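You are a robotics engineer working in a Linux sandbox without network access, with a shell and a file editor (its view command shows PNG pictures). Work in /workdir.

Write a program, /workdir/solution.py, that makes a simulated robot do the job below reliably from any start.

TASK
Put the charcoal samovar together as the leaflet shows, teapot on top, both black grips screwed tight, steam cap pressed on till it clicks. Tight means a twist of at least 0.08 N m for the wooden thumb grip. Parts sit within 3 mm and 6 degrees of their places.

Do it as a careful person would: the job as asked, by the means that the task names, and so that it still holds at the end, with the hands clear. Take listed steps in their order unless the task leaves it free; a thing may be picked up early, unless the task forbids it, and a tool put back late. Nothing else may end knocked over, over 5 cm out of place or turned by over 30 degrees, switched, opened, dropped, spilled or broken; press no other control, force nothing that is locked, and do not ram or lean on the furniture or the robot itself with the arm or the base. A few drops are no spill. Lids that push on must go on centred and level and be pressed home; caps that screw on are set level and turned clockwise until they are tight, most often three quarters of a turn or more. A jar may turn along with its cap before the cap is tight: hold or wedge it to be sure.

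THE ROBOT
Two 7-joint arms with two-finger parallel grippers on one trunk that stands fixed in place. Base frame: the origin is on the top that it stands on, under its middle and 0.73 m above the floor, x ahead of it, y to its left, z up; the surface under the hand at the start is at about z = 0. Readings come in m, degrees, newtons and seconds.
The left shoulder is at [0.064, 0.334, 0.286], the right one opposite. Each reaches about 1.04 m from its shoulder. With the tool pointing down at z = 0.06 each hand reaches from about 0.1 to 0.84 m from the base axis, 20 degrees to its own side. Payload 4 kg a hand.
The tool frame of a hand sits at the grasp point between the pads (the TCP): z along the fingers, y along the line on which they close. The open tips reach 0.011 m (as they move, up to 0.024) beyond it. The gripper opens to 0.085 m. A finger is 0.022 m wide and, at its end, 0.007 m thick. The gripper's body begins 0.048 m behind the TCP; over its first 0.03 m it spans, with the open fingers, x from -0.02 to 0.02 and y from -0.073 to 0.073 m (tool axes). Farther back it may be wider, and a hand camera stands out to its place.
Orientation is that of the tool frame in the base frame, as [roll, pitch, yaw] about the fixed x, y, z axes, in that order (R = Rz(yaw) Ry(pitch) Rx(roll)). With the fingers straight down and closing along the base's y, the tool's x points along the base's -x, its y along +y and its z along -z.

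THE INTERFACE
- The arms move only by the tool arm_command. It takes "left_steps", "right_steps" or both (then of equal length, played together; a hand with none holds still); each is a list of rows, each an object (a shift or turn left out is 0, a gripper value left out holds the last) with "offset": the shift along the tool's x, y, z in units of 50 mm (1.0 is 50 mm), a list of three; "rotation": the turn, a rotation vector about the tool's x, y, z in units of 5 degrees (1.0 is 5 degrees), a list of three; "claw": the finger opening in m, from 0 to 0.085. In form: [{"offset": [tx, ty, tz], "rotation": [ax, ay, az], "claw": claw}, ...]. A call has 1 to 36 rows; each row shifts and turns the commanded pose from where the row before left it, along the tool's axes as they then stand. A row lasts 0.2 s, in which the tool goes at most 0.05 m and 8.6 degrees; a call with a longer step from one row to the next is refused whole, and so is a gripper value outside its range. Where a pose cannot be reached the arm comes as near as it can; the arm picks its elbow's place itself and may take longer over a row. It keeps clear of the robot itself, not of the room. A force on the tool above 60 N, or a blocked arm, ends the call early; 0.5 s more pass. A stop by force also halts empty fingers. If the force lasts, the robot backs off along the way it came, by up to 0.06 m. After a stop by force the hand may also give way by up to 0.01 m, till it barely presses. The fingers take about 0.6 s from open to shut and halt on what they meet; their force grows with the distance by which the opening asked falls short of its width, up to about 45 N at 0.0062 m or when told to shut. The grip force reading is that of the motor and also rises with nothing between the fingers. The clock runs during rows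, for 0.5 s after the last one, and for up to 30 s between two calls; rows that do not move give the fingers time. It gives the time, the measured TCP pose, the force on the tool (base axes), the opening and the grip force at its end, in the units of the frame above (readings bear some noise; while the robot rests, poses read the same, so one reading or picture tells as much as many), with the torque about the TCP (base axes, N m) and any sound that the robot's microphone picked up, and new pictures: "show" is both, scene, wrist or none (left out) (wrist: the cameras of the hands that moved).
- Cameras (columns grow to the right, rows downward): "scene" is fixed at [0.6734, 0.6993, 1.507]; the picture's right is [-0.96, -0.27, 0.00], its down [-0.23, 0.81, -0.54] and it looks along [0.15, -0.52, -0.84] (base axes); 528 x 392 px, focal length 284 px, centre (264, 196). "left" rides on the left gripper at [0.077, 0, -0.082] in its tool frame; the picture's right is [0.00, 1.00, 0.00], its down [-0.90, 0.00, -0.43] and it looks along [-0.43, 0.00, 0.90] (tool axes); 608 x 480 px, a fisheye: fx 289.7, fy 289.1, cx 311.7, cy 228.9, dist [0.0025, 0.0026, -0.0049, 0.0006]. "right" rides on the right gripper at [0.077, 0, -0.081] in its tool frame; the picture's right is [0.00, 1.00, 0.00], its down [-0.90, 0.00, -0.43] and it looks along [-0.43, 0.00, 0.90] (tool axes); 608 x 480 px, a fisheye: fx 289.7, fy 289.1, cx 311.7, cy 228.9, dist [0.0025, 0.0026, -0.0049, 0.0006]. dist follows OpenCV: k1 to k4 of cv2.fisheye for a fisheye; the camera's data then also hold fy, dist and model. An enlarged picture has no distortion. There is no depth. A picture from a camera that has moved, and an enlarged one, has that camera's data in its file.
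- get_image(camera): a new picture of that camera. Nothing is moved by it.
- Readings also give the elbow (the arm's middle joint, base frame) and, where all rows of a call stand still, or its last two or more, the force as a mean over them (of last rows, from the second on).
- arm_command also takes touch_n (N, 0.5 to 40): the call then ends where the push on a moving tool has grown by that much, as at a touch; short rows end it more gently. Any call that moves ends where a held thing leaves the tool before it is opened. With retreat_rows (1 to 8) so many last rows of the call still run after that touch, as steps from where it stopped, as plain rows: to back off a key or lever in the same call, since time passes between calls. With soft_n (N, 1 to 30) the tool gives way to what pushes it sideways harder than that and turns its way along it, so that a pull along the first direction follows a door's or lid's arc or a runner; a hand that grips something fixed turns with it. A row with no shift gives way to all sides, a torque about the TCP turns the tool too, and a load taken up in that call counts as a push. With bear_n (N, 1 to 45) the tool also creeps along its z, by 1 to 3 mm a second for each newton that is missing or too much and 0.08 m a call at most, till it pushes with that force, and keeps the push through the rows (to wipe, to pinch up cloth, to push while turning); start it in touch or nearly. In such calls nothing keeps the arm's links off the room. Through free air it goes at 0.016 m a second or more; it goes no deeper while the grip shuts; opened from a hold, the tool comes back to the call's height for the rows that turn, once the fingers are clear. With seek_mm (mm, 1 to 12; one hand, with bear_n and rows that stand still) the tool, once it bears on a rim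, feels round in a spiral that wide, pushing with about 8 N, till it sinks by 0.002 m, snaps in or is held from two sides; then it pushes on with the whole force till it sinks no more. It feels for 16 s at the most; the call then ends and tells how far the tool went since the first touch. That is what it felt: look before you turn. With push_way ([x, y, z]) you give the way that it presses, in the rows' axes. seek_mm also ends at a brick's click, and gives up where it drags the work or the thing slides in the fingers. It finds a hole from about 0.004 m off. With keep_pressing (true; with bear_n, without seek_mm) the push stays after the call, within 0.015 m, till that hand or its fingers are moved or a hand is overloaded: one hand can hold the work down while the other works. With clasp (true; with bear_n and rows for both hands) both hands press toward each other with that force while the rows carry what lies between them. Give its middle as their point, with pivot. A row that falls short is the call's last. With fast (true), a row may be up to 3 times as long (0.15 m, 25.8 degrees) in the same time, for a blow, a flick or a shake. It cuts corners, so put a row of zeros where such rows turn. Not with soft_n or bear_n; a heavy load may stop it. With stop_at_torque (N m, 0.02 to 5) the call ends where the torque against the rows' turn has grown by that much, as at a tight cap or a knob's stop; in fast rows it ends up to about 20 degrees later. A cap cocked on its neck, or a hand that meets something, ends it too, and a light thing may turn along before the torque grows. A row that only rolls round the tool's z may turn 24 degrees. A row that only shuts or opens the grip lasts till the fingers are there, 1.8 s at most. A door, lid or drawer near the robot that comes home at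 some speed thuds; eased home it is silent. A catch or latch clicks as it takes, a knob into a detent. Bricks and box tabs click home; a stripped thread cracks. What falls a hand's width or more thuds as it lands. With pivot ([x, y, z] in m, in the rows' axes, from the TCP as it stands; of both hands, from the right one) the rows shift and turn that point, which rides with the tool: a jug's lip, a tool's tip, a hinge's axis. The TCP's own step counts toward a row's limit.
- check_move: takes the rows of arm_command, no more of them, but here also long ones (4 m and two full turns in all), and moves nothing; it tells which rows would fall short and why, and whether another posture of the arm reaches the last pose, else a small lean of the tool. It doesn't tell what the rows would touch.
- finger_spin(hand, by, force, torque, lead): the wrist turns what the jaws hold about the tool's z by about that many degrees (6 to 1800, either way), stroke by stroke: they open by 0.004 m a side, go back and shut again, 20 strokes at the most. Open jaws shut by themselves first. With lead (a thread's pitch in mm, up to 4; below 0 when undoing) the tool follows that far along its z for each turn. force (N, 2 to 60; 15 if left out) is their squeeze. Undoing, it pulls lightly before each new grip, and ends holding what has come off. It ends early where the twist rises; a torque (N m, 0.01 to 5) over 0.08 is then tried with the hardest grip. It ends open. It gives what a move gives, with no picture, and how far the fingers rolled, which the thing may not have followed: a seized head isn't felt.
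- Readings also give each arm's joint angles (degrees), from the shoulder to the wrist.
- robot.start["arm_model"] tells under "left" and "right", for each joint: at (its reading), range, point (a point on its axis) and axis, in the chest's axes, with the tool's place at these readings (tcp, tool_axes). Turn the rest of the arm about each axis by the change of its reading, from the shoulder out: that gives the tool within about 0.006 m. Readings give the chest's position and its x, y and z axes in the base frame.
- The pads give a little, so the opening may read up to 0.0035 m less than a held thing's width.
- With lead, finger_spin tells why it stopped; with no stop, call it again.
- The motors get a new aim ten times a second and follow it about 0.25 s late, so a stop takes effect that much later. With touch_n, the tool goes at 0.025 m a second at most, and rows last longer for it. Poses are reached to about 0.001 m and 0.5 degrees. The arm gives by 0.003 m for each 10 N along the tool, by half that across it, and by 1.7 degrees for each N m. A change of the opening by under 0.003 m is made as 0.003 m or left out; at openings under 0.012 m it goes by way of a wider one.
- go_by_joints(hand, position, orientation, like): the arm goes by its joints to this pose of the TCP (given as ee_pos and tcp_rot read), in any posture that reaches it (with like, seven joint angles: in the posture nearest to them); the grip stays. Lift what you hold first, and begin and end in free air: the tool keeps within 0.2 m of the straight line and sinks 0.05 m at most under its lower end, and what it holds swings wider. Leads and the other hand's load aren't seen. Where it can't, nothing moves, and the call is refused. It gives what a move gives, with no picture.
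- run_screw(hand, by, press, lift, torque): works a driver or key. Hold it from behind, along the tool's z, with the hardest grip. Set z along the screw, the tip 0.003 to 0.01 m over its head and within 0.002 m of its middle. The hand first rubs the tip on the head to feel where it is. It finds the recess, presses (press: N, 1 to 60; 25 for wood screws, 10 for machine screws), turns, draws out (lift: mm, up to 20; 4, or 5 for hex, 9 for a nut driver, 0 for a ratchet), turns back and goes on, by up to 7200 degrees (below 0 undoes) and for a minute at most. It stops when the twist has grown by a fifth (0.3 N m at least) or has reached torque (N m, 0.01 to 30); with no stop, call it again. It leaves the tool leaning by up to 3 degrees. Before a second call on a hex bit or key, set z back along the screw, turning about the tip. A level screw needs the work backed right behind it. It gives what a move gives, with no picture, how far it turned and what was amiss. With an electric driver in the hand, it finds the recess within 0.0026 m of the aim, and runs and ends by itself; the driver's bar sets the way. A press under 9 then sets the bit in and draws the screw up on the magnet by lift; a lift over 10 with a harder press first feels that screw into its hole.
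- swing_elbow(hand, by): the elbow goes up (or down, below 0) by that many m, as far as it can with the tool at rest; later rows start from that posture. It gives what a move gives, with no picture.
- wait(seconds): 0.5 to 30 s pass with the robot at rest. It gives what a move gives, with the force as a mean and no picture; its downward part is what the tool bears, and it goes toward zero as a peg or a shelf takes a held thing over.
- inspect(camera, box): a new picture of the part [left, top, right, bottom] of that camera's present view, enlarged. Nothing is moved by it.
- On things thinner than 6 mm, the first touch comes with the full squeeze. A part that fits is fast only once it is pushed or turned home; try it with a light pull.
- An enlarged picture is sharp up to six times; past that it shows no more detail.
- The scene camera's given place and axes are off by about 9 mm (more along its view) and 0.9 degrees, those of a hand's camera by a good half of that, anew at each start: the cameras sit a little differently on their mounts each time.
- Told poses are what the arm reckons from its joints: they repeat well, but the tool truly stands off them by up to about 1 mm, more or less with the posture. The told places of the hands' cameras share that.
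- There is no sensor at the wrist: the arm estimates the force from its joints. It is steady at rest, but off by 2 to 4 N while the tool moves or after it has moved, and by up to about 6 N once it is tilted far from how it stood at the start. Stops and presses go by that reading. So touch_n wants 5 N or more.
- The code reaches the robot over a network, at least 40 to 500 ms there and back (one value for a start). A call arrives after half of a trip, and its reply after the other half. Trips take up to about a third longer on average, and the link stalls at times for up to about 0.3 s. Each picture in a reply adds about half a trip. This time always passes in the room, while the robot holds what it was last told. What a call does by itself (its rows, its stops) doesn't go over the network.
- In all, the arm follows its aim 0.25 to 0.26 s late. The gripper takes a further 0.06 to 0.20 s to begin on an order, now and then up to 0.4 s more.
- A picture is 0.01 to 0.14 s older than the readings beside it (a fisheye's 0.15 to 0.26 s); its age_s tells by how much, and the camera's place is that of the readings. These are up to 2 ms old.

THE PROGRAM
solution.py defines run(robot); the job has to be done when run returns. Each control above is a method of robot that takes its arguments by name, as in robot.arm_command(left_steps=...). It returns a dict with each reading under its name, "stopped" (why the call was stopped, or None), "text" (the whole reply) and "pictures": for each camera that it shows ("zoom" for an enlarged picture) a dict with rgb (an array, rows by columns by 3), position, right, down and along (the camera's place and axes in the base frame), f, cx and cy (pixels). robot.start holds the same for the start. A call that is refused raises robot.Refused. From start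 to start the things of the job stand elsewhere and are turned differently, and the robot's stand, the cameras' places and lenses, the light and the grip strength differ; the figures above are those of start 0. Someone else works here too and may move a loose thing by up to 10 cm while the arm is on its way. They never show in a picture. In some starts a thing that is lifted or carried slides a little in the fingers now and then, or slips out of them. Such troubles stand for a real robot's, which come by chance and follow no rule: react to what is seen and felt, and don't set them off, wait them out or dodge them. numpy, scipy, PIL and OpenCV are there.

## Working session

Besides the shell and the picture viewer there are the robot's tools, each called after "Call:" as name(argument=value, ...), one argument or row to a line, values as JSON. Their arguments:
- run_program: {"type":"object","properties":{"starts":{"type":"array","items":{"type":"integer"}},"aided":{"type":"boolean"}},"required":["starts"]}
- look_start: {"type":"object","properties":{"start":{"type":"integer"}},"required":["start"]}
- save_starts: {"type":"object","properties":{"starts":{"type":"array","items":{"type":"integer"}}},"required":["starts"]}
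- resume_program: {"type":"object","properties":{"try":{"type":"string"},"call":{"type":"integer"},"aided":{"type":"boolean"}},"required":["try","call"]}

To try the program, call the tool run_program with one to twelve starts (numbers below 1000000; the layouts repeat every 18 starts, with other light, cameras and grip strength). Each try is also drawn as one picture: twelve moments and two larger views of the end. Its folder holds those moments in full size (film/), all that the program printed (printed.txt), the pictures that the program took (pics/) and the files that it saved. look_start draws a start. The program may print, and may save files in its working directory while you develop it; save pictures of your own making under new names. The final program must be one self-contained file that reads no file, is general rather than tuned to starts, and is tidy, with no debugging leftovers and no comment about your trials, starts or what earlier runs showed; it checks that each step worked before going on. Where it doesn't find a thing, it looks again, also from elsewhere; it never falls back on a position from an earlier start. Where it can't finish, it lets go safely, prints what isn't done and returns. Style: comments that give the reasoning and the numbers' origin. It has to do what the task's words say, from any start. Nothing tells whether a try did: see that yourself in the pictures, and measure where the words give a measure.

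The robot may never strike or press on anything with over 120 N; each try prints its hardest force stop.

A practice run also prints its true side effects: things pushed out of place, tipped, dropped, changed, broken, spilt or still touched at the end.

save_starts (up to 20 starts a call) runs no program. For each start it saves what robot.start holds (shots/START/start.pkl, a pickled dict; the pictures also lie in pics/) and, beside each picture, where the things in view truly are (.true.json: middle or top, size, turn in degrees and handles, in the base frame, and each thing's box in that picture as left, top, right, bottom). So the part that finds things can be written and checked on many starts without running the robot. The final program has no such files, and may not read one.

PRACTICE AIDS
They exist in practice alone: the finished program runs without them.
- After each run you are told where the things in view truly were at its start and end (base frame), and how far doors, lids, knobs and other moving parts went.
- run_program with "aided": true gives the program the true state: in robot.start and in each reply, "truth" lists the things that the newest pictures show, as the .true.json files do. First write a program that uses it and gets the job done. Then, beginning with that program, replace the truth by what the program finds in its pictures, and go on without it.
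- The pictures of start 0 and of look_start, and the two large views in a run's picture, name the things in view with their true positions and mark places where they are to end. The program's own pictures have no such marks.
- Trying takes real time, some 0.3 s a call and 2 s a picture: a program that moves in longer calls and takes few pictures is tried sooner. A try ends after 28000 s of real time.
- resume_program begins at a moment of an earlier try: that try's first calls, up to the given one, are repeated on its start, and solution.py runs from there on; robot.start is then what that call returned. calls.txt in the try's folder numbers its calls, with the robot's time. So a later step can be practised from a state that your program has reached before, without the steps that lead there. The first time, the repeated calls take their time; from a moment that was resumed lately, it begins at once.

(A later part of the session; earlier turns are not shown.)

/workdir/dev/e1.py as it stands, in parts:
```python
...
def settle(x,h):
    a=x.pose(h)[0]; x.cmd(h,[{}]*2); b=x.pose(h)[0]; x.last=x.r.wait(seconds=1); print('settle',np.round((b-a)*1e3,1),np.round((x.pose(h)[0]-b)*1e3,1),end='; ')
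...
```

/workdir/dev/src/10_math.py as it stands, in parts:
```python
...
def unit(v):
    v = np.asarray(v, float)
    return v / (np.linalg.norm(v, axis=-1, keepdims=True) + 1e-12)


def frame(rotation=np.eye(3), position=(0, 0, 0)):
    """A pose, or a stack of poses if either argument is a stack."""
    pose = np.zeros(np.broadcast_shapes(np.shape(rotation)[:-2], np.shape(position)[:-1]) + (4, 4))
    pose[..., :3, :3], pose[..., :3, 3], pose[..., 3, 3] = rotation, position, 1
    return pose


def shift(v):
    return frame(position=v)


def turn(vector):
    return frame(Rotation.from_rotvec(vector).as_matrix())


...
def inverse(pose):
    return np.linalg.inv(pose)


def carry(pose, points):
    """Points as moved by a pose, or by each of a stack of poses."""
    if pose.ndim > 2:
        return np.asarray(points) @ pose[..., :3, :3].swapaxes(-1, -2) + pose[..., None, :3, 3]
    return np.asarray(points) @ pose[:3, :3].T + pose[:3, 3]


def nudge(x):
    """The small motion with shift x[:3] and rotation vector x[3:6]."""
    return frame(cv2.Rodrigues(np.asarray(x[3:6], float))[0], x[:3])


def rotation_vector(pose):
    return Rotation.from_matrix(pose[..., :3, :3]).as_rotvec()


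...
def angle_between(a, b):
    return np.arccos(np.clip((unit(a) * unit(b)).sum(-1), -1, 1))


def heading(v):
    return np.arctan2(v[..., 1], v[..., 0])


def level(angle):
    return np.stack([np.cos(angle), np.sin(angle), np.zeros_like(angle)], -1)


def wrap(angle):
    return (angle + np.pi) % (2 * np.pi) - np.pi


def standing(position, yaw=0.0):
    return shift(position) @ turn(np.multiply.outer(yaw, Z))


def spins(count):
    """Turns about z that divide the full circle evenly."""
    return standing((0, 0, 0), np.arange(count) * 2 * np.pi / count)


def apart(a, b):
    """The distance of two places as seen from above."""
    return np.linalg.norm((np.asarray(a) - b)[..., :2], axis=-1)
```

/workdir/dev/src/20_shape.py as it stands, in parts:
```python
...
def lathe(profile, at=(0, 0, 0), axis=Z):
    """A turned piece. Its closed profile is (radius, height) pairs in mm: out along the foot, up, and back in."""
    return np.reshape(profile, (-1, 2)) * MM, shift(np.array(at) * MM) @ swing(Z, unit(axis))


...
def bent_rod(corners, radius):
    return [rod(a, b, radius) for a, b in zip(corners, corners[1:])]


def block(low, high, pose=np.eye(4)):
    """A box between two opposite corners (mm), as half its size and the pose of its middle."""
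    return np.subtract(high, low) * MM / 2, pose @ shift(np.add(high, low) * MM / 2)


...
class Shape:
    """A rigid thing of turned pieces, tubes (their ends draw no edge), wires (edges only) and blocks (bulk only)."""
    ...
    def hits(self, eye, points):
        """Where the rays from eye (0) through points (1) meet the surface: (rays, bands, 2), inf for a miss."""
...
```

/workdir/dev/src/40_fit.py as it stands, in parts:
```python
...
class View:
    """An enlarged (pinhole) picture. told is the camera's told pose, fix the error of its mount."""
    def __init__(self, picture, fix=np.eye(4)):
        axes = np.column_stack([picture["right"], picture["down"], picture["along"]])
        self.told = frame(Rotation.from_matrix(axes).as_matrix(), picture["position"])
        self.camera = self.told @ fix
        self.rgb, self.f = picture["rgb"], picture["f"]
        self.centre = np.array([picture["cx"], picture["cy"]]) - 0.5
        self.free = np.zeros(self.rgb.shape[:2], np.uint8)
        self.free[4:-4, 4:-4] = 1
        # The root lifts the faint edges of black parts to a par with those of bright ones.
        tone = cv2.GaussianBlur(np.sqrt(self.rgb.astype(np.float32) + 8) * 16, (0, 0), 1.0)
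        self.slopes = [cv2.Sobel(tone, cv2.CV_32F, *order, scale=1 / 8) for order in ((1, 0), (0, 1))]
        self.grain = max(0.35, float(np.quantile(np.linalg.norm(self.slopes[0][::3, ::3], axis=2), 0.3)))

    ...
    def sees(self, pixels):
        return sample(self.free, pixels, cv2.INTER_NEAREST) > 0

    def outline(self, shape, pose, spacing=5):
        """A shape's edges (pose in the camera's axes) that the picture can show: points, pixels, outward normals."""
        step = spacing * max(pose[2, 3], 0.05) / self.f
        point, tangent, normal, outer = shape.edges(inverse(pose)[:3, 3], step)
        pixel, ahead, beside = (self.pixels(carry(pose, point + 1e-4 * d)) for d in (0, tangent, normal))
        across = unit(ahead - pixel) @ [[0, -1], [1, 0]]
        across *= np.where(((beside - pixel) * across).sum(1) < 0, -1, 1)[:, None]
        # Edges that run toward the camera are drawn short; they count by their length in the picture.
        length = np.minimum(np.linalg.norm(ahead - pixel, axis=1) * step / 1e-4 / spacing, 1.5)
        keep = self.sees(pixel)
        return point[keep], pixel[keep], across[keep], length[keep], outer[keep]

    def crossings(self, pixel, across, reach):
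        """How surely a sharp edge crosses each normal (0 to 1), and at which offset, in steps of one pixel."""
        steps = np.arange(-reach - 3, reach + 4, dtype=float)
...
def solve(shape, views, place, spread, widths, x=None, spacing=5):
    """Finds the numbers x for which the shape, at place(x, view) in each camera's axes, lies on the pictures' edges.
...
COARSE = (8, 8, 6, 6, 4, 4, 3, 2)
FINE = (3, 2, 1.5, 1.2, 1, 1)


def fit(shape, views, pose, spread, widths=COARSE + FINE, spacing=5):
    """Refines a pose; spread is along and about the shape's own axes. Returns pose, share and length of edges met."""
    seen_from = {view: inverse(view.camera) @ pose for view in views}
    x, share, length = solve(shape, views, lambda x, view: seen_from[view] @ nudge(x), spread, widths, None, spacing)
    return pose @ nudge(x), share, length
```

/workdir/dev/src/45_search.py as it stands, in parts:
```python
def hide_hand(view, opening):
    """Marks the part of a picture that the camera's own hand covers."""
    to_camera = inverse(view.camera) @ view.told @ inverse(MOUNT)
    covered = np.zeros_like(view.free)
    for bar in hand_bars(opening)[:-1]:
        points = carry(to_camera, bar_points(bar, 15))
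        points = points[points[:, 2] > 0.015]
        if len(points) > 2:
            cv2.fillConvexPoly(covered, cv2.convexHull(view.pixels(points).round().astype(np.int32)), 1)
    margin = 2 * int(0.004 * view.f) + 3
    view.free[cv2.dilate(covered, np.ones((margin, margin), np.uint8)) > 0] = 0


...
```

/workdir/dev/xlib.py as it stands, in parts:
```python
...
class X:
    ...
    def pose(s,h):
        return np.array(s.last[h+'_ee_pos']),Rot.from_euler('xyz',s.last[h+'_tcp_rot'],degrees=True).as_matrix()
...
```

View /workdir/viz/a.png

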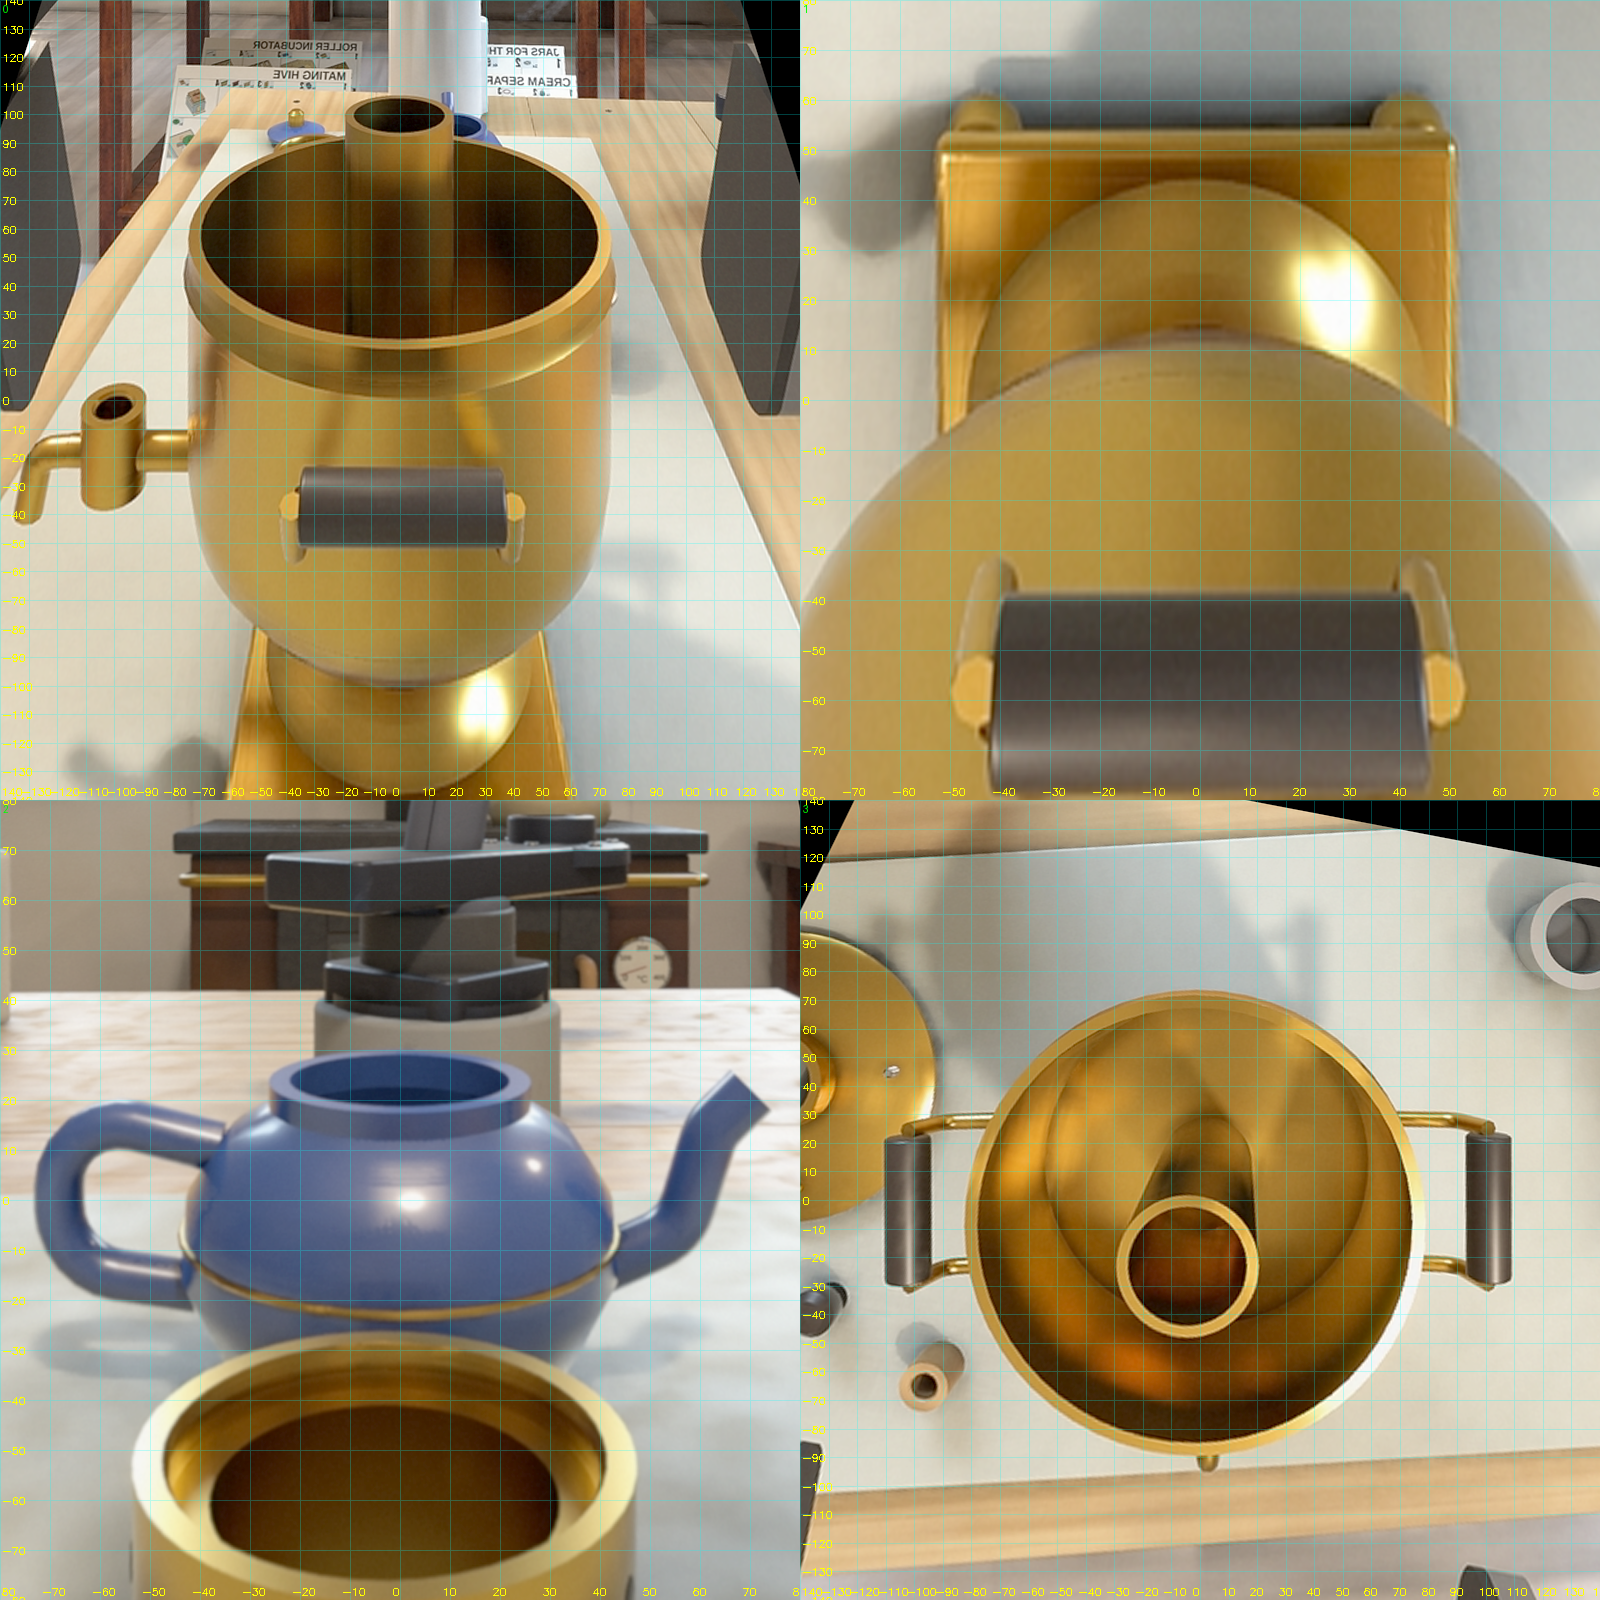

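```bash
cd /workdir && cat > dev/src/30_parts.py <<'EOF'


# ---------------------------------------------------------------- the samovar set (mm, measured from pictures)

BOARD_TOP = 12 * MM
BOARD_HALF = np.array([460, 165]) * MM

Hold = namedtuple("Hold", "low high width turns", defaults=[spins(24)])  # a stretch of the axis that the pads may pinch


class Thing:
    """Something on the table. pose (foot of its axis, z up along it) is None until it has been found."""

    def __init__(self, name, shape, pose=None):
        self.name, self.shape, self.pose = name, shape, pose

    @property
    def middle(self):
        return carry(self.pose, self.shape.middle)


class Part(Thing):
    """A loose part and where it belongs: at seat in its host's axes, in any of turns about its own axis.

    It first meets the host entry mm above that, is let go drop mm above it, and the hand may lean by lean degrees.
    """

    def __init__(self, name, shape, holds, host, seat, entry, turns=spins(24), drop=0, lean=35):
        super().__init__(name, shape)
        self.holds, self.host, self.seat, self.turns = holds, host, shift(np.array(seat) * MM), turns
        self.entry, self.drop, self.lean = entry * MM, drop * MM, lean * DEG
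        self.round = len(turns) > 2
        self.mounted = False

    def seats(self):
        return self.host.pose @ self.seat @ self.turns


def samovar_set():
    """The body, and the loose parts in the leaflet's order. The tap points along -y, the handles lie on the x axis."""
    body = Thing("samovar body", Shape(
        [lathe([67.8, 85, 71.4, 85, 71.4, 152, 73.4, 153.5, 71.9, 165, 67.8, 165]),
         lathe([15.8, 60, 19, 60, 19, 200, 15.8, 200]),
         lathe([0, 70, 11, 70, 11, 98, 7.2, 98, 6.1, 96.8, 6.1, 76, 0, 76], (0, -100, 0)),
         rod((98, -23.7, 145), (98, 23.7, 145), 7.1), rod((-98, -23.7, 145), (-98, 23.7, 145), 7.1)],
        [lathe([0, 48, 40, 50, 58, 60, 68, 74, 71, 85, 67.8, 85, 55, 66, 0, 62]),
         rod((0, -70, 84), (0, -91, 84), 6.3), *bent_rod([(0, -109, 82), (0, -122, 82), (0, -128, 77), (0, -130, 60)], 4.6)],
        blocks=[block((-52, -52, 0), (52, 52, 50)), block((66, -30, 120), (102, 30, 146)),
                block((-102, -30, 120), (-66, 30, 146))]))
    bow = [lathe([4.45, 0, 5.7, -2.17, 8.2, -2.17, 9.45, 0, 8.2, 2.17, 5.7, 2.17], at, Y)
           for at in ((-8, 0, 38), (8, 0, 38), (0, 0, 50))]
    key = Part("tap key", Shape([lathe([0, 0, 4, 0, 5.5, 1.5, 5.5, 20, 9, 20, 9, 24, 4, 24, 4, 32, 0, 32]), *bow]),
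               [Hold(41, 59, 4.3, spins(2)), Hold(36, 40, 34.9, spins(4)[1::2])], body, (0, -100, 78), 20, spins(2))
    posts = [lathe([0, 9, 2.3, 9, 2.3, 18.3, 0, 18.3], (x, 0, 0)) for x in (-55, 55)]
    vent = lathe([0, 9, 4.3, 9, 4.3, 18.2, 3.3, 19.2, 0, 19.2], (0, -55, 0))
    cover = Part("ring cover", Shape([lathe([19.8, 5, 64.5, 5, 64.5, 0, 67.3, 0, 67.3, 5, 74, 5, 74, 8, 60, 10, 25, 11.5,
                                             25, 25.5, 19.8, 25.5]), *posts, vent]),
                 [Hold(12, 25.5, 50)], body, (0, 0, 160), 36, spins(1))
    grips = [Part(f"{side} thumb grip", Shape([lathe([2.8, 0, 8.1, 0, 6.6, 6.1, 10.3, 9.6, 11.25, 12.2, 11.25, 21.9,
                                                      8.1, 25.5, 0, 26, 0, 10, 2.8, 10])]),
                  [Hold(12.2, 21.9, 22.5)], cover, (x, 0, 10), 8.3, lean=0) for side, x in (("left", -55), ("right", 55))]
    cap = Part("steam cap", Shape([lathe([5.4, 0, 8, 0, 8, 14.4, 5, 17.5, 0, 17.5, 0, 12, 4.5, 12, 4.5, 1])]),
               [Hold(0, 14.4, 16)], cover, (0, -55, 10), 9.2)
    damper = Part("chimney damper", Shape([lathe([0, 0, 14.2, 0, 15.2, 1, 15.2, 8, 18.5, 8, 18.5, 11, 7, 11, 7, 23,
                                                  5, 25, 0, 25])]),
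                  [Hold(11, 23, 14), Hold(8, 11, 37)], body, (0, 0, 192), 8)
    crown = Part("teapot crown", Shape([lathe([20.8, 0, 23.5, 0, 23.5, 18, 29, 30, 29, 46, 25.7, 46, 25.7, 42.5,
                                               19.8, 38, 19.8, 1])]),
                 [Hold(30, 46, 58)], body, (0, 0, 185.5), 18)
    handle = [(-35, 0, 52), (-53, 0, 55), (-63, 0, 52), (-68, 0, 42), (-67, 0, 32), (-61, 0, 26), (-41, 0, 23)]
    spout = [(41, 0, 27), (55, 0, 34), (62, 0, 52), (70, 0, 62)]
    pot = Part("brewing teapot", Shape([lathe([0, 0, 24, 0, 24, 4, 33, 12, 40, 22, 42.6, 34.5, 40, 43, 35, 52, 29.7, 57,
                                               25.5, 60.5, 25.5, 66, 21.4, 66, 21.4, 58, 38, 40, 38, 25, 0, 5])],
                                       bent_rod(handle, 4.5) + bent_rod(spout, 5.3)),
               [Hold(60.5, 66, 51)], crown, (0, 0, 42.5), 4, spins(1))
    infuser = Part("leaf infuser", Shape([lathe([0, 0, 18.8, 0, 20.8, 2, 20.8, 35, 25.5, 35, 25.5, 37, 18.1, 37,
                                                 18.1, 3, 0, 3])]),
                   [Hold(35, 37, 51)], pot, (0, 0, 31), 35, drop=5)
    lid = Part("teapot cover", Shape([lathe([0, 0, 16.5, 0, 17.7, 1.2, 17.7, 7, 25.5, 7, 25.5, 10, 7, 16, 7, 26,
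                                             4, 29, 0, 29])]),
               [Hold(16, 26, 14), Hold(7, 10, 51)], infuser, (0, 0, 30), 7)
    return body, [key, cover, *grips, cap, damper, crown, pot, infuser, lid]
EOF
cat > dev/src/35_hand.py <<'EOF'


# ---------------------------------------------------------------- the hand's outline (tool axes)

OPEN = 0.085
DOWN = turn(Y * np.pi)
MOUNT = frame(np.column_stack([Y, unit([-0.9028, 0, -0.43]), unit([-0.43, 0, 0.9028])]), (0.0769, 0, -0.0818))
PAD_HALF, PAD_LENGTH = 11 * MM, 37.5 * MM


def tip_reach(opening):
    """How far the finger tips stand beyond the TCP: the pads swing on 57 mm links, from 11 mm (open) to 24 mm."""
    return np.sqrt(0.05715 ** 2 - (opening / 2 - 0.0049) ** 2) - 0.0326


def hand_bars(opening):
    """The hand as bars, in mm: the two ends (y, z) of the middle line, half the width, and the span in x."""
    face, tip = opening / 2 / MM, tip_reach(opening) / MM
    joint, elbow = (face + 8, tip - 45), (face + 26, tip - 50)
    finger = [((face + 3.3, tip), (face + 3.3, tip - 37.5), 3.3, -11, 11),
              ((face + 10, tip - 6), (face + 10, tip - 42), 3.5, -7.5, 7.5),
              ((face + 7, tip - 38), (12.7, -80), 7, -19, 19),
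              (joint, (face + 32, tip - 50), 7, -13.5, 13.5),
              (elbow, (63, -108 + 1.4 * tip), 7, -14, 14)]
    mirrored = [((-a[0], a[1]), (-b[0], b[1]), *rest) for a, b, *rest in finger]
    return finger + mirrored + [((0, -46), (0, -78), 27, -17, 17), ((0, -78), (0, -140), 40, -36, 36)]


UNSEEN_BARS = [((0, -140), (0, -300), 43, -43, 43), ((0, -72), (0, -126), 20, 36, 90)]  # the wrist and the camera


def bar_points(bar, gap):
    """Points on a bar's surface, at most gap (mm) apart."""
    a, b, half, x0, x1 = np.array(bar[0], float), np.array(bar[1], float), *bar[2:]
    counts = [int(size / gap) + 2 for size in (np.linalg.norm(b - a), 2 * half, x1 - x0)]
    grid = np.stack(np.meshgrid(*[np.linspace(0, 1, n) for n in counts]), -1).reshape(-1, 3)
    s, t, u = grid[((grid == 0) | (grid == 1)).any(1)].T
    flat = a + s[:, None] * (b - a) + (2 * t[:, None] - 1) * half * (unit(b - a) @ [[0, 1], [-1, 0]])
    return np.column_stack([x0 + u * (x1 - x0), flat]) * MM


def hand_points(opening, gap):
    """Points on the hand's surface: gap (mm) apart on the fingers, twice that on the bulkier pieces behind them."""
    return np.concatenate([bar_points(bar, gap if bar[2] < 10 else 2 * gap) for bar in hand_bars(opening) + UNSEEN_BARS])


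def tip_points(opening):
    """Points along the edges of the pads' ends, where a grasp is tightest."""
    across = np.linspace(-PAD_HALF, PAD_HALF, 9)
    return np.array([(x, side * (opening / 2 + depth), tip_reach(opening))
                     for side in (-1, 1) for depth, xs in ((0, across), (6.6 * MM, across[::8])) for x in xs])
EOF
python - <<'EOF'
p='/workdir/dev/src/40_fit.py'
s=open(p).read()
s=s.replace('''        self.free[4:-4, 4:-4] = 1
''','''        self.free[4:-4, 4:-4] = 1
        self.blockers = []  # shapes that may hide what is looked for, each with its pose as seen from the camera
''')
s=s.replace('''        keep = self.sees(pixel)
        return''','''        keep = self.sees(pixel)
        for other, its_pose in self.blockers:
            into = inverse(its_pose)
            keep[keep] = other.hits(into[:3, 3], carry(into @ pose, point[keep])).min((1, 2), initial=9) > 0.995
        return''')
s=s.replace('''def fit(shape, views, pose, spread, widths=COARSE + FINE, spacing=5):
    """Refines a pose; spread is along and about the shape's own axes. Returns pose, share and length of edges met."""
    seen_from = {view: inverse(view.camera) @ pose for view in views}
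    x, share, length = solve(shape, views, lambda x, view: seen_from[view] @ nudge(x), spread, widths, None, spacing)
    return pose @ nudge(x), share, length
''','''def fit(shape, views, pose, spread, widths=COARSE + FINE, pivot=None, x=None, spacing=5):
    """Refines a pose. spread is along and about the pivot's axes, by default the shape's own, at its middle."""
    pivot = pose @ shift(shape.middle[2] * Z) if pivot is None else pivot
    before, after = {view: inverse(view.camera) @ pivot for view in views}, inverse(pivot) @ pose
    x, share, length = solve(shape, views, lambda x, view: before[view] @ nudge(x) @ after, spread, widths, x, spacing)
    return Match(pivot @ nudge(x) @ after, share, length)
''')
s=s.replace('''FINE = (3, 2, 1.5, 1.2, 1, 1)
''','''FINE = (3, 2, 1.5, 1.2, 1, 1)
Match = namedtuple("Match", "pose share length")
''')
open(p,'w').write(s)
p='/workdir/dev/src/45_search.py'
s=open(p).read()
s=s.replace("hand_bars(opening)[:-1]","hand_bars(opening)")
open(p,'w').write(s)
EOF
cat > dev/src/50_arm.py <<'EOF'


# ---------------------------------------------------------------- one arm

UPPER_ARM, FOREARM, WRIST = 0.4209, 0.3144, 0.3096  # from the joints' places in robot.start["arm_model"]


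def lean_and_yaw(poses):
    """Splits tool poses into the swing from straight down (a rotation vector) and the heading of x before it."""
    x, z = poses[..., :3, 0], poses[..., :3, 2]
    return (unit(np.cross(-Z, z)) * angle_between(-Z, z)[..., None],
            heading(x + x[..., 2:] / (1.0001 - z[..., 2:]) * (z - Z)))


def tool_pose(position, yaw, lean=np.zeros(3)):
    return shift(position) @ turn(lean) @ standing((0, 0, 0), yaw + np.pi) @ DOWN


class Arm:
    def __init__(self, robot, side):
        self.robot, self.side = robot, side
        start = robot.start
        chest = frame(np.transpose(start["chest axes"]), start["chest position"])
        self.shoulder = carry(chest, start["arm_model"][side]["point"][1])
        self.lens = start["pictures"][side]
        self.fix = np.eye(4)  # the camera's true place in its told axes
        self.load = self.held = None  # the part in the fingers, and its pose in the tool's axes
        # Home lies beside the work and above the leaflet, with every joint far from its end.
        outward = np.sign(self.shoulder[1]) * 25 * DEG
        self.home = tool_pose(self.shoulder + 0.42 * level(outward) + 0.085 * Z, outward)
        self.note(start)

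    def note(self, reply):
        self.reply, self.opening = reply, reply[self.side + "_opening"]
        axes = Rotation.from_euler("xyz", reply[self.side + "_tcp_rot"], degrees=True).as_matrix()
        self.pose = frame(axes, reply[self.side + "_ee_pos"])
        return reply["stopped"]

    def posture(self, poses):
        """With the elbow up: the span from shoulder to wrist, the wrist's bearing and bend, and the tool's roll."""
        wrist = poses[..., :3, 3] - WRIST * poses[..., :3, 2] - self.shoulder
        span, bearing = np.linalg.norm(wrist, axis=-1), heading(wrist)
        pitch = np.arcsin(wrist[..., 2] / span) - np.arccos(
            np.clip((span ** 2 + FOREARM ** 2 - UPPER_ARM ** 2) / (2 * span * FOREARM), -1, 1))
        forearm = np.cos(pitch)[..., None] * level(bearing) + np.sin(pitch)[..., None] * Z
        return span, bearing, angle_between(forearm, poses[..., :3, 2]), wrap(lean_and_yaw(poses)[1] - bearing)

    def strain(self, poses):
        """How near tool poses come to the joints' ends: 0 at ease, about 1 at a limit, infinite beyond it."""
        span, _, bend, roll = self.posture(poses)
        # The elbow's range gives spans of 0.25 to 0.735 m; the wrist bends by 117 and rolls by 175 degrees.
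        room = np.array([(span - 0.26) / 0.05, (0.725 - span) / 0.04, (115 * DEG - bend) / (12 * DEG),
                         (165 * DEG - np.abs(roll)) / (80 * DEG)])
        return np.where((room > 0).all(0), (np.maximum(1 - room, 0) ** 2).sum(0), np.inf)

    def rows(self, poses):
        steps = inverse(np.array([self.pose, *poses[:-1]])) @ poses
        return [{"offset": list(offset / 0.05), "rotation": list(vector / (5 * DEG))}
                for offset, vector in zip(steps[:, :3, 3], rotation_vector(steps))]

    def command(self, rows, **options):
        return self.note(self.robot.arm_command(**{self.side + "_steps": rows}, **options))

    def can_follow(self, poses):
        return "fall short" not in self.robot.check_move(**{self.side + "_steps": self.rows(poses)})["text"]

    def curve(self, goal, count, first=np.zeros(3), second=np.zeros(3)):
        """Poses from here to goal along a cubic curve, whose two control points are pulled off the straight line."""
        u = np.linspace(0, 1, count)[:, None]
        ends = np.array([self.pose, goal])
        (here, there), (leans, yaws), (_, bearings, _, rolls) = ends[:, :3, 3], lean_and_yaw(ends), self.posture(ends)
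        position = here + u * (there - here) + 3 * u * (1 - u) * ((1 - u) * first + u * second)
        # Going by the wrist's roll, not by the shorter way round, keeps the last joint off its end.
        sweep = wrap(yaws[1] - yaws[0])
        if abs(sweep) > 20 * DEG:
            sweep = rolls[1] - rolls[0] + wrap(bearings[1] - bearings[0])
        return tool_pose(position, yaws[0] + u[:, 0] * sweep, leans[0] + u * (leans[1] - leans[0]))

    def follow(self, path, pace=0.04, **options):
        """Runs along a dense path, at most pace (m) and 7.5 degrees to a row. Returns why it was stopped, if it was."""
        steps = inverse(path[:-1]) @ path[1:]
        effort = np.cumsum([0, *np.maximum(np.linalg.norm(steps[:, :3, 3], axis=1) / pace,
                                           np.linalg.norm(rotation_vector(steps), axis=1) / (7.5 * DEG))])
        ends = np.linspace(0, effort[-1], int(effort[-1] / 31) + 2)
        for begin, end in zip(ends, ends[1:]):
            # Two slower rows ease each end of a call, and two that stand still let the arm settle.
            count = int(end - begin) + 3
            speed = np.minimum(np.minimum(np.arange(1, count + 1), np.arange(count, 0, -1)), 3)
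            marks = np.searchsorted(effort, begin + (end - begin) * np.cumsum(speed) / speed.sum() - 1e-9)
            if self.command(self.rows(path[marks]) + [{}] * 2, **options):
                return self.reply["stopped"]
        return None

    def slide(self, goal, pace=0.02, **options):
        """Goes straight to goal."""
        return self.follow(self.curve(goal, 1000), pace, **options)

    def fingers(self, opening):
        self.command([{"claw": float(min(opening, OPEN))}])

    def unwind(self):
        """Goes home by the joints, into the posture with the elbow up and the wrist's roll in mid range."""
        angles = Rotation.from_matrix(self.home[:3, :3]).as_euler("xyz", degrees=True)
        self.note(self.robot.go_by_joints(hand=self.side, position=list(self.home[:3, 3]), orientation=list(angles),
                                          like=[-25, 15, 0, 80, 0, 85, 0]))

    def look(self, point, radius):
        """An enlarged picture of the ball of that radius round point."""
        x, y, z = carry(inverse(self.pose @ MOUNT @ self.fix), point)
        # The fisheye maps angles off its axis evenly to pixels; a box under 102 px would show no more detail.
        middle = [self.lens["cx"], self.lens["cy"]] + self.lens["f"] * np.arctan2(np.hypot(x, y), z) * unit([x, y])
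        half = np.clip(1.08 * self.lens["f"] * np.arctan2(radius, np.linalg.norm([x, y, z])), 51, 220)
        middle = np.clip(middle, half, np.array(self.lens["rgb"].shape[1::-1]) - half)
        box = [int(v) for v in (*(middle - half), *(middle + half))]
        view = View(self.robot.inspect(camera=self.side, box=box)["pictures"]["zoom"], self.fix)
        hide_hand(view, self.opening)
        # The camera's told place is steadier than the tool's reading.
        self.pose = view.told @ inverse(MOUNT)
        return view
EOF
```

```text
(no output)
```

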